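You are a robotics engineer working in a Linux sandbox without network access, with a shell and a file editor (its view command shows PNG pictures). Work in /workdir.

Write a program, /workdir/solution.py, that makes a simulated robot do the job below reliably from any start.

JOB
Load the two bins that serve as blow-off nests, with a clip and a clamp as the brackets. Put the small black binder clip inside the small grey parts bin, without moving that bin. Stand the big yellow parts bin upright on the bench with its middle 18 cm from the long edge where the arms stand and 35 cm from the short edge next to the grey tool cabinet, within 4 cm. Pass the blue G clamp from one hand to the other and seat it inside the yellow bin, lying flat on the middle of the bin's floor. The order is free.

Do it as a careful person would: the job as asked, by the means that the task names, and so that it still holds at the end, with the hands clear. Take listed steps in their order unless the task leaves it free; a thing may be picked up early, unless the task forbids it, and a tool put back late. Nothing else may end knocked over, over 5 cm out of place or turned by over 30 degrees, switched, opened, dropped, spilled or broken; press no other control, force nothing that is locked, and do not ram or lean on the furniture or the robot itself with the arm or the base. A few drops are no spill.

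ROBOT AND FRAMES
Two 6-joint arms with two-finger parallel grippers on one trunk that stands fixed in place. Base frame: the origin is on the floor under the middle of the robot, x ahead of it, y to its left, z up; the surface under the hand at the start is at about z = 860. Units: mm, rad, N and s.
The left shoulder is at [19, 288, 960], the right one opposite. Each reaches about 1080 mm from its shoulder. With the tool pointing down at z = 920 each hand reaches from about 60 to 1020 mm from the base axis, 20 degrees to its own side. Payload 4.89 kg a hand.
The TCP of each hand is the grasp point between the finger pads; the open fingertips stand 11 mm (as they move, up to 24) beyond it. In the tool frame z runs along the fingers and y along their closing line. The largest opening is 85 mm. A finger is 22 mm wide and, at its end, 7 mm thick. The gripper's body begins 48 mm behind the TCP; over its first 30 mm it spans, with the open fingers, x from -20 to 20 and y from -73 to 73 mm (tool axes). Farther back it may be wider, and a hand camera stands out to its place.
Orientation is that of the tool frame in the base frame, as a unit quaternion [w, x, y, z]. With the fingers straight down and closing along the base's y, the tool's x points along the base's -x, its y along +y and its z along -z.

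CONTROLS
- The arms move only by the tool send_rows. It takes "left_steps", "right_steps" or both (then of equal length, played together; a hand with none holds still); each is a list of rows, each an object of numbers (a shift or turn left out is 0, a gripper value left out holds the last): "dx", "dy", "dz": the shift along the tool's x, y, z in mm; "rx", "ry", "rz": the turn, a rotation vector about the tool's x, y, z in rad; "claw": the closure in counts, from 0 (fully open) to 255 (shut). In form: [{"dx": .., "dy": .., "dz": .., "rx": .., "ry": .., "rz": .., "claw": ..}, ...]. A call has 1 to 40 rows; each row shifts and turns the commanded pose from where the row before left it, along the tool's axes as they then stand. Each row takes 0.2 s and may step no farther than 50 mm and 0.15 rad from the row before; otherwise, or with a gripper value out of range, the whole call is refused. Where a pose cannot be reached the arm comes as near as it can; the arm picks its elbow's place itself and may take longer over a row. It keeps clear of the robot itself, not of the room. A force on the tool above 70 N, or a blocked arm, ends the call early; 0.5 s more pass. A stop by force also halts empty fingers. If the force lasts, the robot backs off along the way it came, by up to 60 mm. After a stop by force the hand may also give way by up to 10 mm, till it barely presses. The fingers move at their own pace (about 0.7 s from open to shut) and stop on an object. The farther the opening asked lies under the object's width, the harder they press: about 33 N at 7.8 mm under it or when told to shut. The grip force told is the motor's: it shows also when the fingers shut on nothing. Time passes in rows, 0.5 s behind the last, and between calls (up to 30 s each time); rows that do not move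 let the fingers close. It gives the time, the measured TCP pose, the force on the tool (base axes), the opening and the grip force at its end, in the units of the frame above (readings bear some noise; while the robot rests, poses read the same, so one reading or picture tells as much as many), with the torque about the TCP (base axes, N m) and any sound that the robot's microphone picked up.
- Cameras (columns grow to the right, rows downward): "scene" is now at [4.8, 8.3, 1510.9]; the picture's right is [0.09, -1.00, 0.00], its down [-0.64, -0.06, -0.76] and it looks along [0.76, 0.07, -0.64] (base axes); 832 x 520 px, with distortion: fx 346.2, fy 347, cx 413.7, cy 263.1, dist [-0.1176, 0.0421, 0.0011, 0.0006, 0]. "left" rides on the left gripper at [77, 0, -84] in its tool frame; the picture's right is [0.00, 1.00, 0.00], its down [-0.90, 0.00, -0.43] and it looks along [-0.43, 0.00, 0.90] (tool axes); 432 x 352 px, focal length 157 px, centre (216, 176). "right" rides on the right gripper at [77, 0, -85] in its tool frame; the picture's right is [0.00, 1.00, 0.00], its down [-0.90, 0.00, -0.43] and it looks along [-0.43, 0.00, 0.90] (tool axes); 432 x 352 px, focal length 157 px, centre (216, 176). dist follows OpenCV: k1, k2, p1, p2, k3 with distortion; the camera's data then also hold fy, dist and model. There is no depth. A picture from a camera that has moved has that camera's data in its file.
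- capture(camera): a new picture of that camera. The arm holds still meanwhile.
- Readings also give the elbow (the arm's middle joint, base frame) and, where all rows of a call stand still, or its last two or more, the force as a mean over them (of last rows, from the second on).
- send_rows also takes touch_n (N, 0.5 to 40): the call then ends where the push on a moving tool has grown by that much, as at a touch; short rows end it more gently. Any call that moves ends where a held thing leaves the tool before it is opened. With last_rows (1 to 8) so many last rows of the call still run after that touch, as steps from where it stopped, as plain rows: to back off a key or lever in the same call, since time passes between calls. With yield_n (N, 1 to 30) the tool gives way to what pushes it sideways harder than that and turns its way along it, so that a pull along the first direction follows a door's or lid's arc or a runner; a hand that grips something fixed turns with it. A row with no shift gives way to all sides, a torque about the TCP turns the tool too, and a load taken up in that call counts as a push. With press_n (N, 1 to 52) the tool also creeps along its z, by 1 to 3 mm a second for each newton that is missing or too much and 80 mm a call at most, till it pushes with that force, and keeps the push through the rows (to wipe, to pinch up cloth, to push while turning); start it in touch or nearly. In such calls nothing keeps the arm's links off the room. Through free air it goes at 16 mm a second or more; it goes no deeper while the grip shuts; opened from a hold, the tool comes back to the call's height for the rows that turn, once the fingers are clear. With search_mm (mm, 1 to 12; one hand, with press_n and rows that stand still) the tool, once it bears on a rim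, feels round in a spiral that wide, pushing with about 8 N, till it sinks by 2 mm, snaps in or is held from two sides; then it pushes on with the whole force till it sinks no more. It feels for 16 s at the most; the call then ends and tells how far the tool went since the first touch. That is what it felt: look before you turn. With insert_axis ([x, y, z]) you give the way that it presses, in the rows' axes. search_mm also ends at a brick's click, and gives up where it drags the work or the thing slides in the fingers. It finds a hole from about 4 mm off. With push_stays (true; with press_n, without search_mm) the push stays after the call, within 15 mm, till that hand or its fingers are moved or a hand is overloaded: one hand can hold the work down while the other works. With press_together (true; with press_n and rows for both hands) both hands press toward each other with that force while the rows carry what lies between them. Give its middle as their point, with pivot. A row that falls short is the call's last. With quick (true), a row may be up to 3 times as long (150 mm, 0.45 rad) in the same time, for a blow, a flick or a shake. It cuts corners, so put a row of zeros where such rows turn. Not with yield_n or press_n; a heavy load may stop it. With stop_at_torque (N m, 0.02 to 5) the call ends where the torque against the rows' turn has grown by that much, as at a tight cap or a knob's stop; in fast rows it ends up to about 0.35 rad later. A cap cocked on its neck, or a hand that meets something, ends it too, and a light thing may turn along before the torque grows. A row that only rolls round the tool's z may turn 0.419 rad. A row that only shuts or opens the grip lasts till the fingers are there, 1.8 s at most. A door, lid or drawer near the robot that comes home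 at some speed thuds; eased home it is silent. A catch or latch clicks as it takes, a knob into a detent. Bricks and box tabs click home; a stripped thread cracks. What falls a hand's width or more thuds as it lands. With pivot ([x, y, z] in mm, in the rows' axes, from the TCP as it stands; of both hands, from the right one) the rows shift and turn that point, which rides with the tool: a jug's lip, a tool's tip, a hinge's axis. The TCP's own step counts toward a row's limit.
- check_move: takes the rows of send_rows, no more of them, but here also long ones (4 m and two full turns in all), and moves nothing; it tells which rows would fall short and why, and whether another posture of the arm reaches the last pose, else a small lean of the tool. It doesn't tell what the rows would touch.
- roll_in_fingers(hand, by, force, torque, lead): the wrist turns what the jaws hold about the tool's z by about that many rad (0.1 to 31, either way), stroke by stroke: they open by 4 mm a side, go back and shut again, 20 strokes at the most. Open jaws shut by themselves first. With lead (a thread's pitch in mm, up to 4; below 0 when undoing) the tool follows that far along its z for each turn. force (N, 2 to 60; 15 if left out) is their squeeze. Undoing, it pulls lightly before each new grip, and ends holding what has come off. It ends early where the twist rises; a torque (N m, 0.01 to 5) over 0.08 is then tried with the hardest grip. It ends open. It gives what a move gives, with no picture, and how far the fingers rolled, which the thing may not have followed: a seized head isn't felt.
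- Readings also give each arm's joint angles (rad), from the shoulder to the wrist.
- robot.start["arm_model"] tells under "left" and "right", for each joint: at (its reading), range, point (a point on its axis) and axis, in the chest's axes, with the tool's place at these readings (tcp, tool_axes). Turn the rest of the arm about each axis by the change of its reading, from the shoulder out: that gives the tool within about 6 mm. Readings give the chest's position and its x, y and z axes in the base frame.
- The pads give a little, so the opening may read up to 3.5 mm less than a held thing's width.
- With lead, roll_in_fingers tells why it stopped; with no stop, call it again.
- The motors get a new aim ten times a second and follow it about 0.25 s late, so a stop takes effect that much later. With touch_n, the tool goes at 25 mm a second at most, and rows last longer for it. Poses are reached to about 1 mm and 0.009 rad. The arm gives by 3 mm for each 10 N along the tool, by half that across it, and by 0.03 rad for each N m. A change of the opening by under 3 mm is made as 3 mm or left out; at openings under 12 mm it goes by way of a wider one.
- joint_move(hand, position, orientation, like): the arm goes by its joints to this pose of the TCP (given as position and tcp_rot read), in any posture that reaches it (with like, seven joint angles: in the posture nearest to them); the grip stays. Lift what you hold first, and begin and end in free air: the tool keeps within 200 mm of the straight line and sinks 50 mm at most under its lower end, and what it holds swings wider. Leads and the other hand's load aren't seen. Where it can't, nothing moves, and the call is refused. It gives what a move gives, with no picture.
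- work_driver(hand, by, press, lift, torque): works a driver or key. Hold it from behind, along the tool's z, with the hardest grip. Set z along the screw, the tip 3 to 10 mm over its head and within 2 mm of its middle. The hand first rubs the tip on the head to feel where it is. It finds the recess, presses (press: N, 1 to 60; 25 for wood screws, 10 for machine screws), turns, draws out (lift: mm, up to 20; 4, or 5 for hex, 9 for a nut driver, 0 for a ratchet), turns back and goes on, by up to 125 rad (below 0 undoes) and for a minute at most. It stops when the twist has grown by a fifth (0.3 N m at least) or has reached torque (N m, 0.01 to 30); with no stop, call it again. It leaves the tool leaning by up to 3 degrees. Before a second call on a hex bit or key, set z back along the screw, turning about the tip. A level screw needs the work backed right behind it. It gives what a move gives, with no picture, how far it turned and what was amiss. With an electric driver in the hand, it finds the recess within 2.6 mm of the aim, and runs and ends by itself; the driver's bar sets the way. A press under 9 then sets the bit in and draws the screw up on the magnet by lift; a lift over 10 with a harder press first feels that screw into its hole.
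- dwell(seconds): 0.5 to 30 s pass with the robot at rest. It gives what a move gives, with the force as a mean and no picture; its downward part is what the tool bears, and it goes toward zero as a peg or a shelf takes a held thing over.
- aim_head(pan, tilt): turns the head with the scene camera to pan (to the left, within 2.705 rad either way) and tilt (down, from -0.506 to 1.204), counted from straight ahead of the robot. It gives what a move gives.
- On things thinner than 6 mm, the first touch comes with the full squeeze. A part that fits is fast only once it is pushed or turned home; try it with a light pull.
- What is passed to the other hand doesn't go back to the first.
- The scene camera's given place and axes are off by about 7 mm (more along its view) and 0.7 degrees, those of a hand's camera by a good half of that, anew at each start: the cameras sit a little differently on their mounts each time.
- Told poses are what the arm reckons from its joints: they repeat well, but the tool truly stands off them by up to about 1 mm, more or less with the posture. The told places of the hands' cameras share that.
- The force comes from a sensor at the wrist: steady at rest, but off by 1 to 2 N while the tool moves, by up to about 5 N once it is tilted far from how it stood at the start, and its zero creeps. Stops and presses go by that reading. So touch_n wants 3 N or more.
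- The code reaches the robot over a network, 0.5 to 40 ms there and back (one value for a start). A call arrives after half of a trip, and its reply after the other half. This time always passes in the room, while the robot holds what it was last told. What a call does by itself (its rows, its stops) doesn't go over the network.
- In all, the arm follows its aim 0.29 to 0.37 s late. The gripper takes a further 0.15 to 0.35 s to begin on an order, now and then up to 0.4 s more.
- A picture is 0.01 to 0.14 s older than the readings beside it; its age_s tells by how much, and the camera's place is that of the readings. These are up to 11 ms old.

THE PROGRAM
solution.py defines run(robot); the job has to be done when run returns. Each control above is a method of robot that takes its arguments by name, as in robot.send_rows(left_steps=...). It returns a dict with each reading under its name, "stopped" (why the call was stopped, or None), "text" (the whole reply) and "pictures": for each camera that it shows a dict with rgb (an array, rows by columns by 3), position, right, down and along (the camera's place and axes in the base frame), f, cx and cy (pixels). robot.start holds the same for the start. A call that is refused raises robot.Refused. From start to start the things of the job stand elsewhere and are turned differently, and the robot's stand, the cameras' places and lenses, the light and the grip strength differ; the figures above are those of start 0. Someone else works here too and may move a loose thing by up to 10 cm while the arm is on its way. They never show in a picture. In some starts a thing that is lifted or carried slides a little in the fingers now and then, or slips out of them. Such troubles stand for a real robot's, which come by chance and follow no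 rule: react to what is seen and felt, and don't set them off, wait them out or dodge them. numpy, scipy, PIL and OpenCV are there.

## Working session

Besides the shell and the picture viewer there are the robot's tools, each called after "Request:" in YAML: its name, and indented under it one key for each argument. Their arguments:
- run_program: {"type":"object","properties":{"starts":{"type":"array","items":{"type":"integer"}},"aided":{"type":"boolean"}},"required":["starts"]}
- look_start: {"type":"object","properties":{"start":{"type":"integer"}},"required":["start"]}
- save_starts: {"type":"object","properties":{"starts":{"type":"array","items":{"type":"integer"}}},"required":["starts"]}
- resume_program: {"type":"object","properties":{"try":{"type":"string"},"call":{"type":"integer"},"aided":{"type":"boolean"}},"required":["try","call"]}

Start 0 reads:
time: 0.0
left_position: [446.4, 160.5, 1223.9]
left_tcp_rot: [0.0, 0.0, 1.0, 0.0]
left_wrist_force: [0.0, 0.0, 0.0]
left_wrist_torque: [0.0, 0.0, 0.0]
left_gripper_width: 85.3
left_gripper_force: 0.0
left_joint angles: [0.298, -0.089, 0.0, 1.449, 1.36, 1.571, 0.298]
left_elbow: [21.9, 423.8, 1383.2]
right_position: [426.0, -208.8, 1271.0]
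right_tcp_rot: [0.0, 0.001, 1.0, 0.0]
right_wrist_force: [0.0, 0.0, 0.0]
right_wrist_torque: [0.0, 0.0, 0.0]
right_gripper_width: 85.3
right_gripper_force: 0.1
right_joint angles: [0.201, -0.159, 0.0, 1.382, 1.223, 1.571, 0.202]
right_elbow: [-8.0, -427.2, 1379.9]
chest position: [0.1, 0.1, 960.1]
chest axes: [[1.0, -0.0002, 0.0], [0.0002, 1.0, 0.0], [0.0, 0.0, 1.0]]
head pan, tilt: [0.091, 0.7]
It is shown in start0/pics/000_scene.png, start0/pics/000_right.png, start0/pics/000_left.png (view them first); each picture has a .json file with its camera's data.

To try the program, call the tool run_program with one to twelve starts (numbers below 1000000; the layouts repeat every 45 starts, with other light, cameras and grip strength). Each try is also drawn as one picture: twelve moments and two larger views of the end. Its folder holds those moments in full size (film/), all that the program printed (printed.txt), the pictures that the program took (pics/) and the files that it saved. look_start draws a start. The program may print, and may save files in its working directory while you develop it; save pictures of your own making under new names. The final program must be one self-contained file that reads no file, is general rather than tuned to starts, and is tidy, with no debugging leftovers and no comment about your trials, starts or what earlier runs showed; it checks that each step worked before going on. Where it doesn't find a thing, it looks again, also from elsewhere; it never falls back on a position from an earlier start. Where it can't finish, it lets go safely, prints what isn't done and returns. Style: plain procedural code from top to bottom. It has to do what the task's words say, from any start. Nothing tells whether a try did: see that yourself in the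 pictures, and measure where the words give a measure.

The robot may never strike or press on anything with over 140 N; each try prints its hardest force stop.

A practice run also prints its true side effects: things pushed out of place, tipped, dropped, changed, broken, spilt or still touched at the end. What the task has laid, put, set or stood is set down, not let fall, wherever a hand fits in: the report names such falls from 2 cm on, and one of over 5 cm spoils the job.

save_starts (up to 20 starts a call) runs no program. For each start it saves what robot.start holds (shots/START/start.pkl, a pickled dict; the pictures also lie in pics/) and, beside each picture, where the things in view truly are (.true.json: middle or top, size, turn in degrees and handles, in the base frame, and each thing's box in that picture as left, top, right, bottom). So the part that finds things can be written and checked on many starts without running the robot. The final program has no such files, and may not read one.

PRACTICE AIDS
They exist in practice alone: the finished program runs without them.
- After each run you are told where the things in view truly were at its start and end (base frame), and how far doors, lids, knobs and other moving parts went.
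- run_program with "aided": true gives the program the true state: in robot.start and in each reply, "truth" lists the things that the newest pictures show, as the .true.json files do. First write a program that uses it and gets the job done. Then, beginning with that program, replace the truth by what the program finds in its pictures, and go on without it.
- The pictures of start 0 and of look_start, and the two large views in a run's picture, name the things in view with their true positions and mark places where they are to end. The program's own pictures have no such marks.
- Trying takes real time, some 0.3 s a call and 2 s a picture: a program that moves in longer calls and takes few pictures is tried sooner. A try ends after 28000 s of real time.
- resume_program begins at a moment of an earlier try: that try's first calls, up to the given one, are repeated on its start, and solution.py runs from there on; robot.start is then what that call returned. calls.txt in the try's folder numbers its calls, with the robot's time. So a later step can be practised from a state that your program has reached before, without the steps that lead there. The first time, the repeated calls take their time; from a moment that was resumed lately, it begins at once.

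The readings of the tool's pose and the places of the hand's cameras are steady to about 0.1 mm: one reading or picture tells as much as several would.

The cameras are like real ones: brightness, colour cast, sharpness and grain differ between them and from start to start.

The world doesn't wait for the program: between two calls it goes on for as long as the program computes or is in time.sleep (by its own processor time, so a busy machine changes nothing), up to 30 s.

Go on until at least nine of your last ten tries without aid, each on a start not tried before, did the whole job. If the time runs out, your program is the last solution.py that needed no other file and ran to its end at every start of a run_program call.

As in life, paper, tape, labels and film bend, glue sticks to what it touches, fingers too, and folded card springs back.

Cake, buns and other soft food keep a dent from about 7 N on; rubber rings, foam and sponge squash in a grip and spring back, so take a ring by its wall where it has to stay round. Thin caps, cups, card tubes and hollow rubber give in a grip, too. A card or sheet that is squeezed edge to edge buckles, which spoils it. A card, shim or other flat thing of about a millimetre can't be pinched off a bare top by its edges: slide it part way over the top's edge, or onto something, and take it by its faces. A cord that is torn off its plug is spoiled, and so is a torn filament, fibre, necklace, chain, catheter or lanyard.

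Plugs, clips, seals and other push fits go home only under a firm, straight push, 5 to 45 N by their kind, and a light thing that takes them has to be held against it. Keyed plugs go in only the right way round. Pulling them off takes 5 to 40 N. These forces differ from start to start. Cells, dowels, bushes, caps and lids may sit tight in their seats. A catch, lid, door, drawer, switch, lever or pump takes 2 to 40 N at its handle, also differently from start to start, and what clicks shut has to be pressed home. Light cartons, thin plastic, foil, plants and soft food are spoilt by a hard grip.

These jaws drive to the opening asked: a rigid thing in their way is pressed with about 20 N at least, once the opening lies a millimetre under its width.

```bash
cd /workdir; ls -laR . | head -50; cat start0/pics/*.json; nproc; free -g; python3 -c "import cv2, scipy, numpy; print(cv2.__version__, scipy.__version__, numpy.__version__)"; pip list 2>/dev/null
```

```text
.:
total 16
drwxr-xr-x  4 agent agent 4096 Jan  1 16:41 .
drwxr-xr-x 22 root  root  4096 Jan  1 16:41 ..
drwxr-xr-x  2 agent agent 4096 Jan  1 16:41 pics
drwxr-xr-x  3 agent agent 4096 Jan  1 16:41 start0

./pics:
total 8
drwxr-xr-x 2 agent agent 4096 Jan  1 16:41 .
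drwxr-xr-x 4 agent agent 4096 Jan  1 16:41 ..

./start0:
total 12
drwxr-xr-x 3 agent agent 4096 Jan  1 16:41 .
drwxr-xr-x 4 agent agent 4096 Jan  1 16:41 ..
drwxr-xr-x 2 agent agent 4096 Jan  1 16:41 pics

./start0/pics:
total 952
drwxr-xr-x 2 agent agent   4096 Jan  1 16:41 .
drwxr-xr-x 3 agent agent   4096 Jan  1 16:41 ..
-rw-r--r-- 1 agent agent    188 Jan  1  1970 000_left.json
-rw-r--r-- 1 agent agent 189501 Jan  1  1970 000_left.png
-rw-r--r-- 1 agent agent    195 Jan  1  1970 000_right.json
-rw-r--r-- 1 agent agent 223059 Jan  1  1970 000_right.png
-rw-r--r-- 1 agent agent    270 Jan  1  1970 000_scene.json
-rw-r--r-- 1 agent agent 532716 Jan  1  1970 000_scene.png
{"position": [369.5, 160.5, 1307.3], "right": [-0.0003, 1.0, 0.0], "down": [0.9019, 0.0003, 0.432], "along": [0.432, 0.0001, -0.9019], "f": 157.0, "cx": 216.0, "cy": 176.0, "age_s": 0.106}{"position": [349.5, -208.2, 1354.8], "right": [0.0013, 1.0, 0.0001], "down": [0.9023, -0.0012, 0.4311], "along": [0.4311, -0.0005, -0.9023], "f": 157.0, "cx": 216.0, "cy": 176.0, "age_s": 0.096}{"position": [4.8, 8.3, 1510.9], "right": [0.0904, -0.9959, 0.0], "down": [-0.6417, -0.0583, -0.7647], "along": [0.7616, 0.0692, -0.6444], "f": 346.2, "cx": 413.7, "cy": 263.1, "fy": 347.0, "dist": [-0.1176, 0.0421, 0.0011, 0.0006, 0], "model": "radial", "age_s": 0.105}2
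               total        used        free      shared  buff/cache   available
Mem:               3           0           3           0           0           3
Swap:              0           0           0
4.12.0 1.16.1 2.3.5
```

View /workdir/start0/pics/000_scene.png

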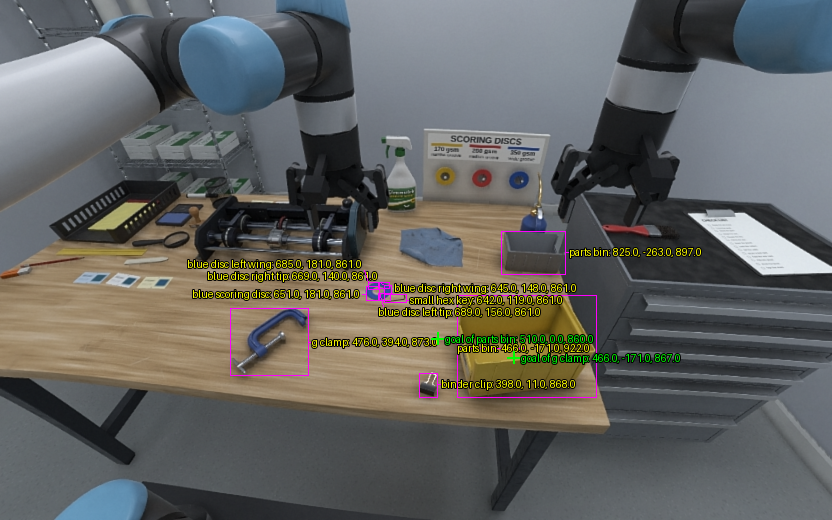

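View /workdir/start0/pics/000_right.png

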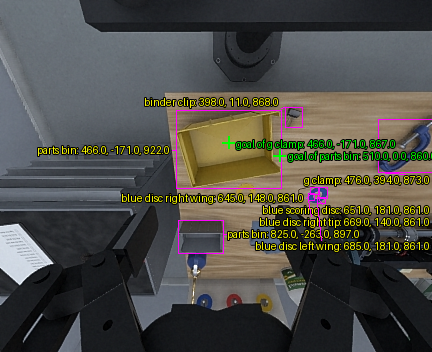

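View /workdir/start0/pics/000_left.png

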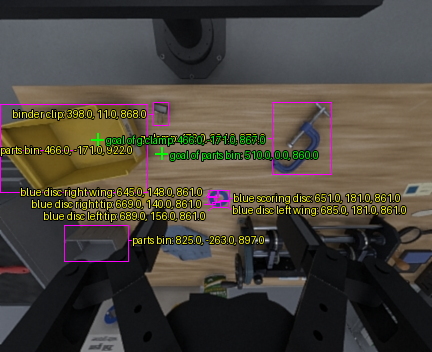

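Request:
save_starts:
  starts: [0,1,2,3,4,5,6,7,8,9,10,11,12,13,14,15,16,17,18,19]

```text
shots/0: start.pkl, pics/000_scene.true.json, pics/000_right.true.json, pics/000_left.true.json
shots/1: start.pkl, pics/000_scene.true.json, pics/000_right.true.json, pics/000_left.true.json
shots/2: start.pkl, pics/000_scene.true.json, pics/000_right.true.json, pics/000_left.true.json
shots/3: start.pkl, pics/000_scene.true.json, pics/000_right.true.json, pics/000_left.true.json
shots/4: start.pkl, pics/000_scene.true.json, pics/000_right.true.json, pics/000_left.true.json
shots/5: start.pkl, pics/000_scene.true.json, pics/000_right.true.json, pics/000_left.true.json
shots/6: start.pkl, pics/000_scene.true.json, pics/000_right.true.json, pics/000_left.true.json
shots/7: start.pkl, pics/000_scene.true.json, pics/000_right.true.json, pics/000_left.true.json
shots/8: start.pkl, pics/000_scene.true.json, pics/000_right.true.json, pics/000_left.true.json
shots/9: start.pkl, pics/000_scene.true.json, pics/000_right.true.json, pics/000_left.true.json
shots/10: start.pkl, pics/000_scene.true.json, pics/000_right.true.json, pics/000_left.true.json
shots/11: start.pkl, pics/000_scene.true.json, pics/000_right.true.json, pics/000_left.true.json
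shots/12: start.pkl, pics/000_scene.true.json, pics/000_right.true.json, pics/000_left.true.json
shots/13: start.pkl, pics/000_scene.true.json, pics/000_right.true.json, pics/000_left.true.json
start 14: the simulator could not run this start; take another
shots/15: start.pkl, pics/000_scene.true.json, pics/000_right.true.json, pics/000_left.true.json
shots/16: start.pkl, pics/000_scene.true.json, pics/000_right.true.json, pics/000_left.true.json
shots/17: start.pkl, pics/000_scene.true.json, pics/000_right.true.json, pics/000_left.true.json
shots/18: start.pkl, pics/000_scene.true.json, pics/000_right.true.json, pics/000_left.true.json
shots/19: start.pkl, pics/000_scene.true.json, pics/000_right.true.json, pics/000_left.true.json
```

```bash
cd /workdir; ls shots/0 shots/0/pics; cat shots/0/pics/000_scene.true.json; python3 -c "
import pickle
s=pickle.load(open('shots/0/start.pkl','rb'))
for k,v in s.items():
    if k=='pictures':
        for c,p in v.items(): print(c,{a:(b if a!='rgb' else b.shape) for a,b in p.items()})
    else: print(k,repr(v))
"
```

```text
shots/0:
pics
start.pkl

shots/0/pics:
000_left.json
000_left.png
000_left.true.json
000_right.json
000_right.png
000_right.true.json
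000_scene.json
000_scene.png
000_scene.true.json
{"time_s": 0.0, "things": [{"name": "binder clip", "centre": [398.0, 11.0, 868.0], "size": [32.0, 53.0, 17.0], "yaw": -105.0, "tilt": 0, "foot_top_z": [860.0, 877.0], "box": [419, 373, 437, 397]}, {"name": "parts bin", "centre": [825.0, -263.0, 897.0], "size": [100.0, 160.0, 75.0], "yaw": 0.0, "tilt": 0, "foot_top_z": [860.0, 935.0], "handles": [[825.0, -340.0, 897.0]], "box": [501, 231, 565, 274]}, {"name": "parts bin", "centre": [466.0, -171.0, 922.0], "size": [150.0, 235.0, 125.0], "yaw": -169.0, "tilt": 0, "foot_top_z": [860.0, 985.0], "handles": [[445.0, -59.0, 925.0]], "box": [457, 295, 596, 397]}, {"name": "workbench front strip", "top": [460.0, 500.0, 860.0], "size": [1600.0, 240.0], "yaw": -90.0}, {"name": "g clamp", "centre": [476.0, 394.0, 873.0], "size": [194.0, 99.0, 27.0], "yaw": -35.0, "tilt": 0, "foot_top_z": [860.0, 887.0], "handles": [[518.0, 411.0, 870.0]], "box": [230, 308, 308, 375]}, {"name": "small hex key", "centre": [642.0, 119.0, 861.0], "size": [57.0, 20.0, 3.0], "yaw": -75.0, "tilt": 0, "foot_top_z": [860.0, 862.0], "box": [384, 294, 406, 302]}, {"name": "blue disc right wing", "centre": [645.0, 148.0, 861.0], "moves": "turns", "axis": [0.0, 0.0, -1.0], "pivot": [648.0, 162.0, 861.0], "now": -0.0, "shut_open": [0.0, 50.0], "box": [378, 293, 390, 300]}, {"name": "blue scoring disc", "centre": [651.0, 181.0, 861.0], "size": [26.0, 60.0, 2.0], "yaw": -50.0, "tilt": 0, "foot_top_z": [860.0, 862.0], "box": [366, 286, 379, 300]}, {"name": "blue disc right tip", "centre": [669.0, 140.0, 861.0], "moves": "turns", "axis": [0.0, 0.0, -1.0], "pivot": [659.0, 149.0, 861.0], "now": -0.0, "shut_open": [0.0, 50.0], "box": [384, 285, 391, 294]}, {"name": "blue disc left wing", "centre": [685.0, 181.0, 861.0], "moves":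 "turns", "axis": [0.0, 0.0, 1.0], "pivot": [671.0, 181.0, 861.0], "now": -0.0, "shut_open": [0.0, 50.0], "box": [368, 282, 379, 289]}, {"name": "blue disc left tip", "centre": [689.0, 156.0, 861.0], "moves": "turns", "axis": [0.0, 0.0, 1.0], "pivot": [682.0, 168.0, 861.0], "now": -0.0, "shut_open": [0.0, 50.0], "box": [378, 282, 389, 288]}]}stopped None
text 'time: 0.0\nleft_position: [446.4, 160.5, 1223.9]\nleft_tcp_rot: [0.0, 0.0, 1.0, 0.0]\nleft_wrist_force: [0.0, 0.0, 0.0]\nleft_wrist_torque: [0.0, 0.0, 0.0]\nleft_gripper_width: 85.3\nleft_gripper_force: 0.0\nleft_joint angles: [0.298, -0.089, 0.0, 1.449, 1.36, 1.571, 0.298]\nleft_elbow: [21.9, 423.8, 1383.2]\nright_position: [426.0, -208.8, 1271.0]\nright_tcp_rot: [0.0, 0.001, 1.0, 0.0]\nright_wrist_force: [0.0, 0.0, 0.0]\nright_wrist_torque: [0.0, 0.0, 0.0]\nright_gripper_width: 85.3\nright_gripper_force: 0.1\nright_joint angles: [0.201, -0.159, 0.0, 1.382, 1.223, 1.571, 0.202]\nright_elbow: [-8.0, -427.2, 1379.9]\nchest position: [0.1, 0.1, 960.1]\nchest axes: [[1.0, -0.0002, 0.0], [0.0002, 1.0, 0.0], [0.0, 0.0, 1.0]]\nhead pan, tilt: [0.091, 0.7]'
time 0.0
left_position [446.4, 160.5, 1223.9]
left_tcp_rot [0.0, 0.0, 1.0, 0.0]
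left_wrist_force [0.0, 0.0, 0.0]
left_wrist_torque [0.0, 0.0, 0.0]
left_gripper_width 85.3
left_gripper_force 0.0
left_joint angles [0.298, -0.089, 0.0, 1.449, 1.36, 1.571, 0.298]
left_elbow [21.9, 423.8, 1383.2]
right_position [426.0, -208.8, 1271.0]
right_tcp_rot [0.0, 0.001, 1.0, 0.0]
right_wrist_force [0.0, 0.0, 0.0]
right_wrist_torque [0.0, 0.0, 0.0]
right_gripper_width 85.3
right_gripper_force 0.1
right_joint angles [0.201, -0.159, 0.0, 1.382, 1.223, 1.571, 0.202]
right_elbow [-8.0, -427.2, 1379.9]
chest position [0.1, 0.1, 960.1]
chest axes [[1.0, -0.0002, 0.0], [0.0002, 1.0, 0.0], [0.0, 0.0, 1.0]]
head pan, tilt [0.091, 0.7]
scene {'position': array([   4.8,    8.3, 1510.9]), 'right': array([ 0.0904, -0.9959,  0.    ]), 'down': array([-0.6417, -0.0583, -0.7647]), 'along': array([ 0.7616,  0.0692, -0.6444]), 'f': 346.2, 'cx': 413.7, 'cy': 263.1, 'fy': 347.0, 'dist': array([-0.1176,  0.0421,  0.0011,  0.0006,  0.    ]), 'model': 'radial', 'age_s': 0.105, 'rgb': (520, 832, 3)}
right {'position': array([ 349.5, -208.2, 1354.8]), 'right': array([1.3e-03, 1.0e+00, 1.0e-04]), 'down': array([ 0.9023, -0.0012,  0.4311]), 'along': array([ 4.311e-01, -5.000e-04, -9.023e-01]), 'f': 157.0, 'cx': 216.0, 'cy': 176.0, 'age_s': 0.096, 'rgb': (352, 432, 3)}
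left {'position': array([ 369.5,  160.5, 1307.3]), 'right': array([-3.e-04,  1.e+00,  0.e+00]), 'down': array([9.019e-01, 3.000e-04, 4.320e-01]), 'along': array([ 4.320e-01,  1.000e-04, -9.019e-01]), 'f': 157.0, 'cx': 216.0, 'cy': 176.0, 'age_s': 0.106, 'rgb': (352, 432, 3)}
arm_model {'left': {'at': [0.2988, -0.08901, 0.0, 1.44793, 1.35944, 1.57045, 0.29863], 'range': [[-2.96706, 2.96706], [-1.65806, 1.95477], [0.0, 0.0], [0.03491, 2.86234], [-1.15192, 4.76475], [-2.96706, 2.96706], [-3.05433, 3.05433]], 'point': [[60.0, 420.0, 0.0], [19.4, 288.1, 0.0], [19.4, 288.1, 0.0], [21.8, 424.4, 423.3], [388.1, 311.6, 505.8], [350.7, 190.3, 505.8], [446.3, 160.8, 405.8]], 'axis': [[0.0, 0.0, -1.0], [0.2943, 0.9557, 0.0], [0.0, 0.0, 0.0], [0.2943, 0.9557, 0.0], [-0.2943, -0.9557, 0.0], [0.9557, -0.2943, 0.0005], [-0.0003, 0.0005, 1.0]], 'slides': [False, False, False, False, False, False, False], 'tcp': [446.4, 160.7, 263.8], 'tool_axes': [[-1.0, 0.0001, -0.0003], [0.0001, 1.0, -0.0005], [0.0003, -0.0005, -1.0]]}, 'right': {'at': [0.20089, -0.1597, 0.0, 1.383, 1.22278, 1.57115, 0.20228], 'range': [[-2.96706, 2.96706], [-1.65806, 1.95477], [0.0, 0.0], [0.03491, 2.86234], [-1.15192, 4.76475], [-2.96706, 2.96706], [-3.05433, 3.05433]], 'point': [[60.0, -420.0, 0.0], [32.5, -284.8, 0.0], [32.5, -284.8, 0.0], [-7.6, -426.6, 419.6], [353.5, -353.1, 553.1], [328.2, -228.6, 553.1], [426.1, -208.7, 453.1]], 'axis': [[0.0, 0.0, 1.0], [-0.1996, 0.9799, 0.0], [0.0, 0.0, 0.0], [-0.1996, 0.9799, 0.0], [0.1996, -0.9799, 0.0], [-0.9799, -0.1996, 0.0005], [-0.0005, -0.0004, -1.0]], 'slides': [False, False, False, False, False, False, False], 'tcp': [426.1, -208.8, 311.0], 'tool_axes': [[-1.0, 0.0013, 0.0005], [0.0013, 1.0, -0.0004], [-0.0005, -0.0004, -1.0]]}}
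```

Request:
save_starts:
  starts: [20,21,22,23,24,25,26,27,28,29]

```text
shots/20: start.pkl, pics/000_scene.true.json, pics/000_right.true.json, pics/000_left.true.json
shots/21: start.pkl, pics/000_scene.true.json, pics/000_right.true.json, pics/000_left.true.json
shots/22: start.pkl, pics/000_scene.true.json, pics/000_right.true.json, pics/000_left.true.json
shots/23: start.pkl, pics/000_scene.true.json, pics/000_right.true.json, pics/000_left.true.json
shots/24: start.pkl, pics/000_scene.true.json, pics/000_right.true.json, pics/000_left.true.json
shots/25: start.pkl, pics/000_scene.true.json, pics/000_right.true.json, pics/000_left.true.json
shots/26: start.pkl, pics/000_scene.true.json, pics/000_right.true.json, pics/000_left.true.json
shots/27: start.pkl, pics/000_scene.true.json, pics/000_right.true.json, pics/000_left.true.json
shots/28: start.pkl, pics/000_scene.true.json, pics/000_right.true.json, pics/000_left.true.json
shots/29: start.pkl, pics/000_scene.true.json, pics/000_right.true.json, pics/000_left.true.json
```

```bash
cd /workdir; cat > tools_list.py <<'E'
import json,glob,pickle,os
for s in sorted(int(d) for d in os.listdir('shots')):
    if not os.path.exists(f'shots/{s}/start.pkl'): continue
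    T={}
    for c in ['scene','left','right']:
        for t in json.load(open(f'shots/{s}/pics/000_{c}.true.json'))['things']:
            T[(t['name'],tuple(t.get('size',[])))]=t
    st=pickle.load(open(f'shots/{s}/start.pkl','rb'))
    print('---',s,st['left_position'],st['right_position'],st['head pan, tilt'],st['chest position'])
    for k,t in T.items():
        if 'disc' in k[0] and 'scoring' not in k[0]: continue
        print('  ',t['name'],t.get('centre',t.get('top')),t.get('size'),t.get('yaw'),t.get('tilt'),t.get('foot_top_z'))
E
python3 tools_list.py
```

```text
--- 0 [446.4, 160.5, 1223.9] [426.0, -208.8, 1271.0] [0.091, 0.7] [0.1, 0.1, 960.1]
   binder clip [398.0, 11.0, 868.0] [32.0, 53.0, 17.0] -105.0 0 [860.0, 877.0]
   parts bin [825.0, -263.0, 897.0] [100.0, 160.0, 75.0] 0.0 0 [860.0, 935.0]
   parts bin [466.0, -171.0, 922.0] [150.0, 235.0, 125.0] -169.0 0 [860.0, 985.0]
   workbench front strip [460.0, 500.0, 860.0] [1600.0, 240.0] -90.0 None None
   g clamp [476.0, 394.0, 873.0] [194.0, 99.0, 27.0] -35.0 0 [860.0, 887.0]
   small hex key [642.0, 119.0, 861.0] [57.0, 20.0, 3.0] -75.0 0 [860.0, 862.0]
   blue scoring disc [651.0, 181.0, 861.0] [26.0, 60.0, 2.0] -50.0 0 [860.0, 862.0]
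--- 1 [457.1, 127.0, 1224.7] [435.2, -188.1, 1254.0] [-0.024, 0.934] [-0.1, 0.0, 960.0]
   binder clip [500.0, 60.0, 868.0] [32.0, 53.0, 17.0] -128.0 0 [860.0, 877.0]
   parts bin [750.0, -291.0, 897.0] [100.0, 160.0, 75.0] 31.0 0 [860.0, 935.0]
   parts bin [543.0, -190.0, 922.0] [150.0, 235.0, 125.0] -2.0 0 [860.0, 985.0]
   workbench front strip [460.0, 450.0, 860.0] [1600.0, 240.0] -90.0 None None
   g clamp [474.0, 374.0, 873.0] [194.0, 99.0, 27.0] 166.0 0 [860.0, 887.0]
   small hex key [642.0, 69.0, 861.0] [57.0, 20.0, 3.0] -75.0 0 [860.0, 862.0]
   blue scoring disc [651.0, 131.0, 861.0] [26.0, 60.0, 2.0] -50.0 0 [860.0, 862.0]
--- 2 [411.5, 237.4, 1258.3] [440.2, -176.3, 1259.7] [0.099, 0.866] [-0.1, 0.1, 960.0]
   binder clip [455.0, 168.0, 868.0] [32.0, 53.0, 17.0] -66.0 0 [860.0, 877.0]
   parts bin [730.0, -202.0, 897.0] [100.0, 160.0, 75.0] -31.0 0 [860.0, 935.0]
   parts bin [474.0, -38.0, 922.0] [150.0, 235.0, 125.0] 5.0 0 [860.0, 985.0]
   workbench front strip [510.0, 550.0, 860.0] [1600.0, 240.0] -90.0 None None
   g clamp [483.0, 424.0, 873.0] [194.0, 99.0, 27.0] 133.0 0 [860.0, 887.0]
--- 3 [368.6, 120.8, 1286.1] [432.0, -195.3, 1249.9] [0.099, 0.981] [0.0, -0.1, 960.2]
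   binder clip [341.0, 134.0, 868.0] [32.0, 53.0, 17.0] -66.0 0 [860.0, 877.0]
   parts bin [735.0, -233.0, 897.0] [100.0, 160.0, 75.0] 161.0 0 [860.0, 935.0]
   parts bin [370.0, -211.0, 922.0] [150.0, 235.0, 125.0] -12.0 0 [860.0, 985.0]
   workbench front strip [410.0, 500.0, 860.0] [1600.0, 240.0] -90.0 None None
   g clamp [382.0, 425.0, 873.0] [194.0, 99.0, 27.0] 96.0 0 [860.0, 887.0]
   yellow scoring disc [607.0, -120.0, 861.0] [26.0, 60.0, 2.0] 110.0 0 [860.0, 862.0]
--- 4 [449.7, 150.0, 1220.3] [360.9, -141.7, 1278.3] [0.134, 0.934] [0.0, -0.0, 960.0]
   binder clip [582.0, 82.0, 868.0] [32.0, 53.0, 17.0] -48.0 0 [860.0, 877.0]
   parts bin [748.0, -273.0, 897.0] [100.0, 160.0, 75.0] 76.0 0 [860.0, 935.0]
   parts bin [505.0, -144.0, 922.0] [150.0, 235.0, 125.0] -156.0 0 [860.0, 985.0]
   workbench front strip [460.0, 500.0, 860.0] [1600.0, 240.0] -90.0 None None
   g clamp [525.0, 288.0, 873.0] [194.0, 99.0, 27.0] -101.0 0 [860.0, 887.0]
   small hex key [641.0, 119.0, 861.0] [57.0, 20.0, 3.0] -75.0 0 [860.0, 862.0]
   blue scoring disc [651.0, 182.0, 861.0] [26.0, 60.0, 2.0] -50.0 0 [860.0, 862.0]
--- 5 [375.8, 97.5, 1275.4] [457.9, -323.1, 1261.3] [-0.028, 1.004] [-0.1, -0.2, 960.0]
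   binder clip [559.0, 0.0, 868.0] [32.0, 53.0, 17.0] 44.0 0 [860.0, 877.0]
   parts bin [672.0, -255.0, 897.0] [100.0, 160.0, 75.0] 161.0 0 [860.0, 935.0]
   parts bin [468.0, -234.0, 922.0] [150.0, 235.0, 125.0] 159.0 0 [860.0, 985.0]
   workbench front strip [510.0, 500.0, 860.0] [1600.0, 240.0] -90.0 None None
   g clamp [517.0, 273.0, 873.0] [194.0, 99.0, 27.0] -20.0 0 [860.0, 887.0]
--- 6 [364.9, 133.3, 1284.9] [417.8, -223.9, 1275.3] [0.223, 0.723] [-0.1, -0.2, 960.0]
   binder clip [574.0, 169.0, 868.0] [32.0, 53.0, 17.0] -4.0 0 [860.0, 877.0]
   parts bin [698.0, -258.0, 897.0] [100.0, 160.0, 75.0] -87.0 0 [860.0, 935.0]
   parts bin [516.0, -221.0, 922.0] [150.0, 235.0, 125.0] 178.0 0 [860.0, 985.0]
   workbench front strip [460.0, 500.0, 860.0] [1600.0, 240.0] -90.0 None None
   g clamp [517.0, 488.0, 873.0] [194.0, 99.0, 27.0] -72.0 0 [860.0, 887.0]
--- 7 [353.1, 160.4, 1281.6] [439.1, -178.8, 1259.3] [0.108, 0.949] [-0.0, 0.0, 959.8]
   binder clip [478.0, 162.0, 868.0] [32.0, 53.0, 17.0] -151.0 0 [860.0, 877.0]
   parts bin [875.0, -213.0, 897.0] [100.0, 160.0, 75.0] 0.0 0 [860.0, 935.0]
   parts bin [535.0, -126.0, 922.0] [150.0, 235.0, 125.0] 36.0 0 [860.0, 985.0]
   workbench front strip [510.0, 550.0, 860.0] [1600.0, 240.0] -90.0 None None
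   g clamp [500.0, 463.0, 873.0] [194.0, 99.0, 27.0] 43.0 0 [860.0, 887.0]
--- 8 [459.8, 117.6, 1211.3] [518.4, -212.6, 1205.9] [0.225, 0.944] [0.1, 0.1, 959.9]
   binder clip [509.0, 76.0, 868.0] [32.0, 53.0, 17.0] 5.0 0 [860.0, 877.0]
   parts bin [903.0, -229.0, 897.0] [100.0, 160.0, 75.0] 91.0 0 [860.0, 935.0]
   parts bin [474.0, -177.0, 922.0] [150.0, 235.0, 125.0] 135.0 0 [860.0, 985.0]
   workbench front strip [460.0, 450.0, 860.0] [1600.0, 240.0] -90.0 None None
   g clamp [494.0, 379.0, 873.0] [194.0, 99.0, 27.0] 28.0 0 [860.0, 887.0]
   yellow scoring disc [657.0, -170.0, 861.0] [26.0, 60.0, 2.0] 110.0 0 [860.0, 862.0]
   small hex key [642.0, 69.0, 861.0] [57.0, 20.0, 3.0] -75.0 0 [860.0, 862.0]
   blue scoring disc [651.0, 131.0, 861.0] [26.0, 60.0, 2.0] -50.0 0 [860.0, 862.0]
--- 9 [423.6, 213.7, 1252.3] [432.4, -194.3, 1241.0] [0.03, 0.908] [0.1, 0.0, 960.2]
   binder clip [509.0, 165.0, 868.0] [32.0, 53.0, 17.0] 57.0 0 [860.0, 877.0]
   parts bin [793.0, -252.0, 897.0] [100.0, 160.0, 75.0] 63.0 0 [860.0, 935.0]
   parts bin [527.0, -157.0, 922.0] [150.0, 235.0, 125.0] 14.0 0 [860.0, 985.0]
   workbench front strip [510.0, 500.0, 860.0] [1600.0, 240.0] -90.0 None None
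   g clamp [631.0, 309.0, 873.0] [194.0, 99.0, 27.0] -152.0 0 [860.0, 887.0]
--- 10 [373.4, 105.9, 1265.6] [552.9, -324.3, 1205.5] [0.017, 0.775] [-0.1, 0.0, 959.9]
   binder clip [547.0, 158.0, 868.0] [32.0, 53.0, 17.0] -44.0 0 [860.0, 877.0]
   parts bin [768.0, -296.0, 897.0] [100.0, 160.0, 75.0] 109.0 0 [860.0, 935.0]
   parts bin [431.0, -217.0, 922.0] [150.0, 235.0, 125.0] -176.0 0 [860.0, 985.0]
   workbench front strip [460.0, 500.0, 860.0] [1600.0, 240.0] -90.0 None None
   g clamp [477.0, 354.0, 873.0] [194.0, 99.0, 27.0] 14.0 0 [860.0, 887.0]
   yellow scoring disc [657.0, -120.0, 861.0] [26.0, 60.0, 2.0] 110.0 0 [860.0, 862.0]
--- 11 [356.3, 153.9, 1288.5] [444.8, -162.9, 1226.8] [-0.002, 0.775] [-0.1, 0.0, 959.9]
   binder clip [473.0, 121.0, 868.0] [32.0, 53.0, 17.0] -164.0 0 [860.0, 877.0]
   parts bin [782.0, -263.0, 897.0] [100.0, 160.0, 75.0] -163.0 0 [860.0, 935.0]
   parts bin [435.0, -142.0, 922.0] [150.0, 235.0, 125.0] 82.0 0 [860.0, 985.0]
   workbench front strip [460.0, 500.0, 860.0] [1600.0, 240.0] -90.0 None None
   g clamp [435.0, 276.0, 873.0] [194.0, 99.0, 27.0] -106.0 0 [860.0, 887.0]
   yellow scoring disc [657.0, -120.0, 861.0] [26.0, 60.0, 2.0] 110.0 0 [860.0, 862.0]
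--- 12 [356.5, 152.5, 1301.0] [432.2, -194.9, 1247.9] [0.059, 0.859] [-0.1, 0.0, 960.0]
   binder clip [357.0, 216.0, 868.0] [32.0, 53.0, 17.0] -30.0 0 [860.0, 877.0]
   parts bin [663.0, -282.0, 897.0] [100.0, 160.0, 75.0] 102.0 0 [860.0, 935.0]
   parts bin [436.0, -141.0, 922.0] [150.0, 235.0, 125.0] 93.0 0 [860.0, 985.0]
   workbench front strip [460.0, 450.0, 860.0] [1600.0, 240.0] -90.0 None None
   g clamp [504.0, 385.0, 873.0] [194.0, 99.0, 27.0] -48.0 0 [860.0, 887.0]
   yellow scoring disc [657.0, -170.0, 861.0] [26.0, 60.0, 2.0] 110.0 0 [860.0, 862.0]
--- 13 [461.0, 111.4, 1196.7] [424.1, -213.4, 1250.7] [-0.093, 0.899] [0.1, -0.1, 960.1]
   binder clip [401.0, -65.0, 868.0] [32.0, 53.0, 17.0] -45.0 0 [860.0, 877.0]
   parts bin [746.0, -254.0, 897.0] [100.0, 160.0, 75.0] -139.0 0 [860.0, 935.0]
   parts bin [490.0, -220.0, 922.0] [150.0, 235.0, 125.0] -90.0 0 [860.0, 985.0]
   workbench front strip [460.0, 500.0, 860.0] [1600.0, 240.0] -90.0 None None
   g clamp [548.0, 358.0, 873.0] [194.0, 99.0, 27.0] 165.0 0 [860.0, 887.0]
   small hex key [642.0, 119.0, 861.0] [57.0, 20.0, 3.0] -75.0 0 [860.0, 862.0]
   blue scoring disc [651.0, 181.0, 861.0] [26.0, 60.0, 2.0] -50.0 0 [860.0, 862.0]
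   tommy bar [695.0, 30.0, 863.0] [7.0, 6.0, 110.0] 8.0 90 [858.0, 867.0]
--- 15 [521.2, 206.1, 1208.7] [426.5, -207.5, 1250.1] [0.002, 1.011] [0.2, 0.0, 960.0]
   binder clip [360.0, 118.0, 868.0] [32.0, 53.0, 17.0] 172.0 0 [860.0, 877.0]
   parts bin [680.0, -274.0, 897.0] [100.0, 160.0, 75.0] -109.0 0 [860.0, 935.0]
   parts bin [447.0, -99.0, 922.0] [150.0, 235.0, 125.0] -96.0 0 [860.0, 985.0]
   workbench front strip [410.0, 500.0, 860.0] [1600.0, 240.0] -90.0 None None
   g clamp [460.0, 461.0, 873.0] [194.0, 99.0, 27.0] 23.0 0 [860.0, 887.0]
   blue scoring disc [601.0, 181.0, 861.0] [26.0, 60.0, 2.0] -50.0 0 [860.0, 862.0]
   small hex key [592.0, 119.0, 861.0] [57.0, 20.0, 3.0] -75.0 0 [860.0, 862.0]
   hand wheel [818.0, 225.0, 982.0] None None None None
   right anvil wheel [750.0, 360.0, 912.0] None None None None
   tommy bar [645.0, 30.0, 863.0] [7.0, 6.0, 110.0] 8.0 90 [858.0, 867.0]
   width knob [876.0, 300.0, 973.0] None None None None
   yellow scoring disc [607.0, -120.0, 861.0] [26.0, 60.0, 2.0] 110.0 0 [860.0, 862.0]
--- 16 [439.9, 176.8, 1227.9] [411.2, -236.2, 1288.6] [0.014, 0.951] [-0.1, 0.2, 960.0]
   binder clip [512.0, 28.0, 868.0] [32.0, 53.0, 17.0] -38.0 0 [860.0, 877.0]
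   parts bin [741.0, -198.0, 897.0] [100.0, 160.0, 75.0] 174.0 0 [860.0, 935.0]
   parts bin [461.0, -131.0, 922.0] [150.0, 235.0, 125.0] 81.0 0 [860.0, 985.0]
   workbench front strip [460.0, 550.0, 860.0] [1600.0, 240.0] -90.0 None None
   g clamp [440.0, 298.0, 873.0] [194.0, 99.0, 27.0] -42.0 0 [860.0, 887.0]
   small hex key [642.0, 169.0, 861.0] [57.0, 20.0, 3.0] -75.0 0 [860.0, 862.0]
   blue scoring disc [651.0, 231.0, 861.0] [26.0, 60.0, 2.0] -50.0 0 [860.0, 862.0]
--- 17 [360.7, 143.3, 1298.9] [345.2, -178.0, 1289.0] [0.216, 0.777] [-0.0, -0.2, 960.0]
   binder clip [443.0, 18.0, 868.0] [32.0, 53.0, 17.0] 6.0 0 [860.0, 877.0]
   parts bin [815.0, -272.0, 897.0] [100.0, 160.0, 75.0] -64.0 0 [860.0, 935.0]
   parts bin [445.0, -176.0, 922.0] [150.0, 235.0, 125.0] -8.0 0 [860.0, 985.0]
   workbench front strip [510.0, 500.0, 860.0] [1600.0, 240.0] -90.0 None None
   g clamp [573.0, 370.0, 873.0] [194.0, 99.0, 27.0] -54.0 0 [860.0, 887.0]
--- 18 [373.0, 107.0, 1242.1] [402.7, -251.0, 1270.3] [0.075, 0.808] [0.0, 0.0, 960.0]
   binder clip [497.0, -66.0, 868.0] [32.0, 53.0, 17.0] 160.0 0 [860.0, 877.0]
   parts bin [690.0, -287.0, 897.0] [100.0, 160.0, 75.0] 130.0 0 [860.0, 935.0]
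   parts bin [413.0, -227.0, 922.0] [150.0, 235.0, 125.0] 88.0 0 [860.0, 985.0]
   workbench front strip [410.0, 500.0, 860.0] [1600.0, 240.0] -90.0 None None
   g clamp [438.0, 488.0, 873.0] [194.0, 99.0, 27.0] -104.0 0 [860.0, 887.0]
   small hex key [592.0, 119.0, 861.0] [57.0, 20.0, 3.0] -75.0 0 [860.0, 862.0]
   blue scoring disc [601.0, 181.0, 861.0] [26.0, 60.0, 2.0] -50.0 0 [860.0, 862.0]
--- 19 [519.1, 211.7, 1211.4] [348.7, -169.8, 1294.3] [0.089, 0.731] [-0.2, 0.0, 960.1]
   binder clip [389.0, 275.0, 868.0] [32.0, 53.0, 17.0] 126.0 0 [860.0, 877.0]
   parts bin [763.0, -231.0, 897.0] [100.0, 160.0, 75.0] 115.0 0 [860.0, 935.0]
   parts bin [458.0, -189.0, 922.0] [150.0, 235.0, 125.0] 132.0 0 [860.0, 985.0]
   workbench front strip [460.0, 550.0, 860.0] [1600.0, 240.0] -90.0 None None
   g clamp [487.0, 391.0, 873.0] [194.0, 99.0, 27.0] -172.0 0 [860.0, 887.0]
   small hex key [641.0, 169.0, 861.0] [57.0, 20.0, 3.0] -75.0 0 [860.0, 862.0]
   blue scoring disc [651.0, 232.0, 861.0] [26.0, 60.0, 2.0] -50.0 0 [860.0, 862.0]
   tommy bar [695.0, 80.0, 863.0] [7.0, 6.0, 110.0] 8.0 90 [858.0, 867.0]
   hand wheel [868.0, 275.0, 982.0] None None None None
--- 20 [435.9, 186.7, 1253.7] [365.4, -130.4, 1287.4] [0.29, 0.965] [-0.1, 0.0, 960.0]
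   binder clip [450.0, 207.0, 868.0] [32.0, 53.0, 17.0] -155.0 0 [860.0, 877.0]
   parts bin [794.0, -283.0, 897.0] [100.0, 160.0, 75.0] 1.0 0 [860.0, 935.0]
   parts bin [456.0, -161.0, 922.0] [150.0, 235.0, 125.0] -104.0 0 [860.0, 985.0]
   workbench front strip [460.0, 500.0, 860.0] [1600.0, 240.0] -90.0 None None
   g clamp [424.0, 493.0, 873.0] [194.0, 99.0, 27.0] -163.0 0 [860.0, 887.0]
   small hex key [642.0, 119.0, 861.0] [57.0, 20.0, 3.0] -75.0 0 [860.0, 862.0]
   blue scoring disc [651.0, 181.0, 861.0] [26.0, 60.0, 2.0] -50.0 0 [860.0, 862.0]
--- 21 [451.2, 146.1, 1213.5] [420.2, -219.2, 1258.1] [-0.016, 0.949] [-0.1, 0.0, 960.0]
   binder clip [507.0, 23.0, 868.0] [32.0, 53.0, 17.0] 141.0 0 [860.0, 877.0]
   parts bin [678.0, -246.0, 897.0] [100.0, 160.0, 75.0] 106.0 0 [860.0, 935.0]
   parts bin [402.0, -176.0, 922.0] [150.0, 235.0, 125.0] -30.0 0 [860.0, 985.0]
   workbench front strip [410.0, 500.0, 860.0] [1600.0, 240.0] -90.0 None None
   g clamp [435.0, 391.0, 873.0] [194.0, 99.0, 27.0] -131.0 0 [860.0, 887.0]
   small hex key [592.0, 119.0, 861.0] [57.0, 20.0, 3.0] -75.0 0 [860.0, 862.0]
   blue scoring disc [601.0, 181.0, 861.0] [26.0, 60.0, 2.0] -50.0 0 [860.0, 862.0]
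   tommy bar [645.0, 30.0, 863.0] [7.0, 6.0, 110.0] 8.0 90 [858.0, 867.0]
   hand wheel [818.0, 225.0, 982.0] None None None None
--- 22 [457.2, 126.7, 1231.5] [432.9, -193.6, 1259.3] [0.154, 0.956] [-0.1, -0.0, 959.9]
   binder clip [401.0, 18.0, 868.0] [32.0, 53.0, 17.0] 31.0 0 [860.0, 877.0]
   parts bin [699.0, -272.0, 897.0] [100.0, 160.0, 75.0] -138.0 0 [860.0, 935.0]
   parts bin [489.0, -225.0, 922.0] [150.0, 235.0, 125.0] 5.0 0 [860.0, 985.0]
   workbench front strip [410.0, 500.0, 860.0] [1600.0, 240.0] -90.0 None None
   g clamp [481.0, 459.0, 873.0] [194.0, 99.0, 27.0] -117.0 0 [860.0, 887.0]
   small hex key [592.0, 119.0, 861.0] [57.0, 20.0, 3.0] -75.0 0 [860.0, 862.0]
   blue scoring disc [601.0, 181.0, 861.0] [26.0, 60.0, 2.0] -50.0 0 [860.0, 862.0]
   tommy bar [645.0, 30.0, 863.0] [7.0, 6.0, 110.0] 8.0 90 [858.0, 867.0]
   yellow scoring disc [607.0, -120.0, 861.0] [26.0, 60.0, 2.0] 110.0 0 [860.0, 862.0]
--- 23 [427.7, 205.4, 1243.9] [458.4, -122.7, 1204.5] [0.215, 0.834] [0.0, -0.0, 960.1]
   binder clip [315.0, 169.0, 868.0] [32.0, 53.0, 17.0] -135.0 0 [860.0, 877.0]
   parts bin [775.0, -213.0, 897.0] [100.0, 160.0, 75.0] 0.0 0 [860.0, 935.0]
   parts bin [399.0, -191.0, 922.0] [150.0, 235.0, 125.0] 129.0 0 [860.0, 985.0]
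   workbench front strip [410.0, 550.0, 860.0] [1600.0, 240.0] -90.0 None None
   g clamp [428.0, 515.0, 873.0] [194.0, 99.0, 27.0] -105.0 0 [860.0, 887.0]
   yellow scoring disc [607.0, -70.0, 861.0] [26.0, 60.0, 2.0] 110.0 0 [860.0, 862.0]
   small hex key [592.0, 169.0, 861.0] [57.0, 20.0, 3.0] -75.0 0 [860.0, 862.0]
   blue scoring disc [601.0, 231.0, 861.0] [26.0, 60.0, 2.0] -50.0 0 [860.0, 862.0]
   tommy bar [645.0, 80.0, 863.0] [7.0, 6.0, 110.0] 8.0 90 [858.0, 867.0]
--- 24 [428.3, 203.2, 1268.2] [416.5, -226.4, 1275.7] [0.188, 1.025] [0.1, -0.0, 960.0]
   binder clip [369.0, 51.0, 868.0] [32.0, 53.0, 17.0] 47.0 0 [860.0, 877.0]
   parts bin [704.0, -253.0, 897.0] [100.0, 160.0, 75.0] 11.0 0 [860.0, 935.0]
   parts bin [501.0, -155.0, 922.0] [150.0, 235.0, 125.0] -4.0 0 [860.0, 985.0]
   workbench front strip [460.0, 500.0, 860.0] [1600.0, 240.0] -90.0 None None
   g clamp [506.0, 438.0, 873.0] [194.0, 99.0, 27.0] -61.0 0 [860.0, 887.0]
--- 25 [353.2, 162.2, 1284.0] [534.8, -312.4, 1223.3] [0.155, 0.946] [-0.0, 0.0, 960.0]
   binder clip [522.0, 16.0, 868.0] [32.0, 53.0, 17.0] 10.0 0 [860.0, 877.0]
   parts bin [775.0, -213.0, 897.0] [100.0, 160.0, 75.0] 0.0 0 [860.0, 935.0]
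   parts bin [424.0, -188.0, 922.0] [150.0, 235.0, 125.0] 69.0 0 [860.0, 985.0]
   workbench front strip [410.0, 550.0, 860.0] [1600.0, 240.0] -90.0 None None
   g clamp [397.0, 410.0, 873.0] [194.0, 99.0, 27.0] -117.0 0 [860.0, 887.0]
   yellow scoring disc [607.0, -70.0, 861.0] [26.0, 60.0, 2.0] 110.0 0 [860.0, 862.0]
   paint brush [820.0, -530.0, 968.0] [220.0, 51.0, 17.0] -90.0 0 [960.0, 977.0]
--- 26 [489.4, 273.2, 1241.1] [512.3, -227.0, 1246.6] [0.161, 1.093] [0.1, -0.1, 960.0]
   binder clip [315.0, 259.0, 868.0] [32.0, 53.0, 17.0] -36.0 0 [860.0, 877.0]
   parts bin [662.0, -256.0, 897.0] [100.0, 160.0, 75.0] 140.0 0 [860.0, 935.0]
   parts bin [431.0, -147.0, 922.0] [150.0, 235.0, 125.0] -18.0 0 [860.0, 985.0]
   workbench front strip [410.0, 500.0, 860.0] [1600.0, 240.0] -90.0 None None
   g clamp [374.0, 451.0, 873.0] [194.0, 99.0, 27.0] 140.0 0 [860.0, 887.0]
   blue scoring disc [601.0, 181.0, 861.0] [26.0, 60.0, 2.0] -50.0 0 [860.0, 862.0]
   yellow scoring disc [607.0, -120.0, 861.0] [26.0, 60.0, 2.0] 110.0 0 [860.0, 862.0]
   hand wheel [818.0, 225.0, 982.0] None None None None
   small hex key [592.0, 119.0, 861.0] [57.0, 20.0, 3.0] -75.0 0 [860.0, 862.0]
--- 27 [507.0, 239.0, 1225.0] [511.1, -229.4, 1222.1] [0.105, 0.749] [-0.0, -0.3, 960.0]
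   binder clip [589.0, 200.0, 868.0] [32.0, 53.0, 17.0] -54.0 0 [860.0, 877.0]
   parts bin [875.0, -263.0, 897.0] [100.0, 160.0, 75.0] 0.0 0 [860.0, 935.0]
   parts bin [480.0, -225.0, 922.0] [150.0, 235.0, 125.0] -115.0 0 [860.0, 985.0]
   workbench front strip [510.0, 500.0, 860.0] [1600.0, 240.0] -90.0 None None
   g clamp [471.0, 375.0, 873.0] [194.0, 99.0, 27.0] 128.0 0 [860.0, 887.0]
   blue scoring disc [701.0, 181.0, 861.0] [26.0, 60.0, 2.0] -50.0 0 [860.0, 862.0]
   yellow scoring disc [707.0, -120.0, 861.0] [26.0, 60.0, 2.0] 110.0 0 [860.0, 862.0]
   small hex key [692.0, 119.0, 861.0] [57.0, 20.0, 3.0] -75.0 0 [860.0, 862.0]
--- 28 [442.2, 170.5, 1214.1] [511.4, -229.2, 1222.6] [0.159, 0.819] [0.0, -0.1, 960.0]
   binder clip [605.0, 7.0, 868.0] [32.0, 53.0, 17.0] -149.0 0 [860.0, 877.0]
   parts bin [817.0, -282.0, 897.0] [100.0, 160.0, 75.0] 58.0 0 [860.0, 935.0]
   parts bin [491.0, -163.0, 922.0] [150.0, 235.0, 125.0] 69.0 0 [860.0, 985.0]
   workbench front strip [510.0, 500.0, 860.0] [1600.0, 240.0] -90.0 None None
   g clamp [564.0, 459.0, 873.0] [194.0, 99.0, 27.0] -147.0 0 [860.0, 887.0]
   yellow scoring disc [707.0, -120.0, 861.0] [26.0, 60.0, 2.0] 110.0 0 [860.0, 862.0]
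   small hex key [692.0, 119.0, 861.0] [57.0, 20.0, 3.0] -75.0 0 [860.0, 862.0]
   blue scoring disc [701.0, 181.0, 861.0] [26.0, 60.0, 2.0] -50.0 0 [860.0, 862.0]
--- 29 [374.2, 103.0, 1242.7] [425.0, -209.2, 1254.1] [0.131, 0.682] [-0.2, 0.1, 960.0]
   binder clip [422.0, 200.0, 868.0] [32.0, 53.0, 17.0] 2.0 0 [860.0, 877.0]
   parts bin [844.0, -243.0, 897.0] [100.0, 160.0, 75.0] -7.0 0 [860.0, 935.0]
   parts bin [522.0, -212.0, 922.0] [150.0, 235.0, 125.0] -102.0 0 [860.0, 985.0]
   workbench front strip [510.0, 450.0, 860.0] [1600.0, 240.0] -90.0 None None
   g clamp [507.0, 423.0, 873.0] [194.0, 99.0, 27.0] 117.0 0 [860.0, 887.0]
```

```bash
cd /workdir; mkdir -p v; cat > mont.py <<'E'
import sys,cv2,numpy as np
def mont(files,out,cols=2,scale=1.0):
    ims=[cv2.imread(f) if isinstance(f,str) else f for f in files]
    if scale!=1: ims=[cv2.resize(i,None,fx=scale,fy=scale,interpolation=cv2.INTER_CUBIC if scale>1 else cv2.INTER_AREA) for i in ims]
    h=max(i.shape[0] for i in ims);w=max(i.shape[1] for i in ims)
    rows=(len(ims)+cols-1)//cols
    M=np.zeros((rows*h,cols*w,3),np.uint8)
    for k,i in enumerate(ims):
        M[k//cols*h:k//cols*h+i.shape[0],k%cols*w:k%cols*w+i.shape[1]]=i
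    cv2.imwrite(out,M)
if __name__=='__main__':
    mont(sys.argv[4:],sys.argv[1],int(sys.argv[2]),float(sys.argv[3]))
E
python3 mont.py v/a.png 2 1 shots/{0,1,2,3,4,5}/pics/000_scene.png; python3 mont.py v/b.png 2 1 shots/{8,12,13,15,18,26}/pics/000_scene.png
```

```text
(no output)
```

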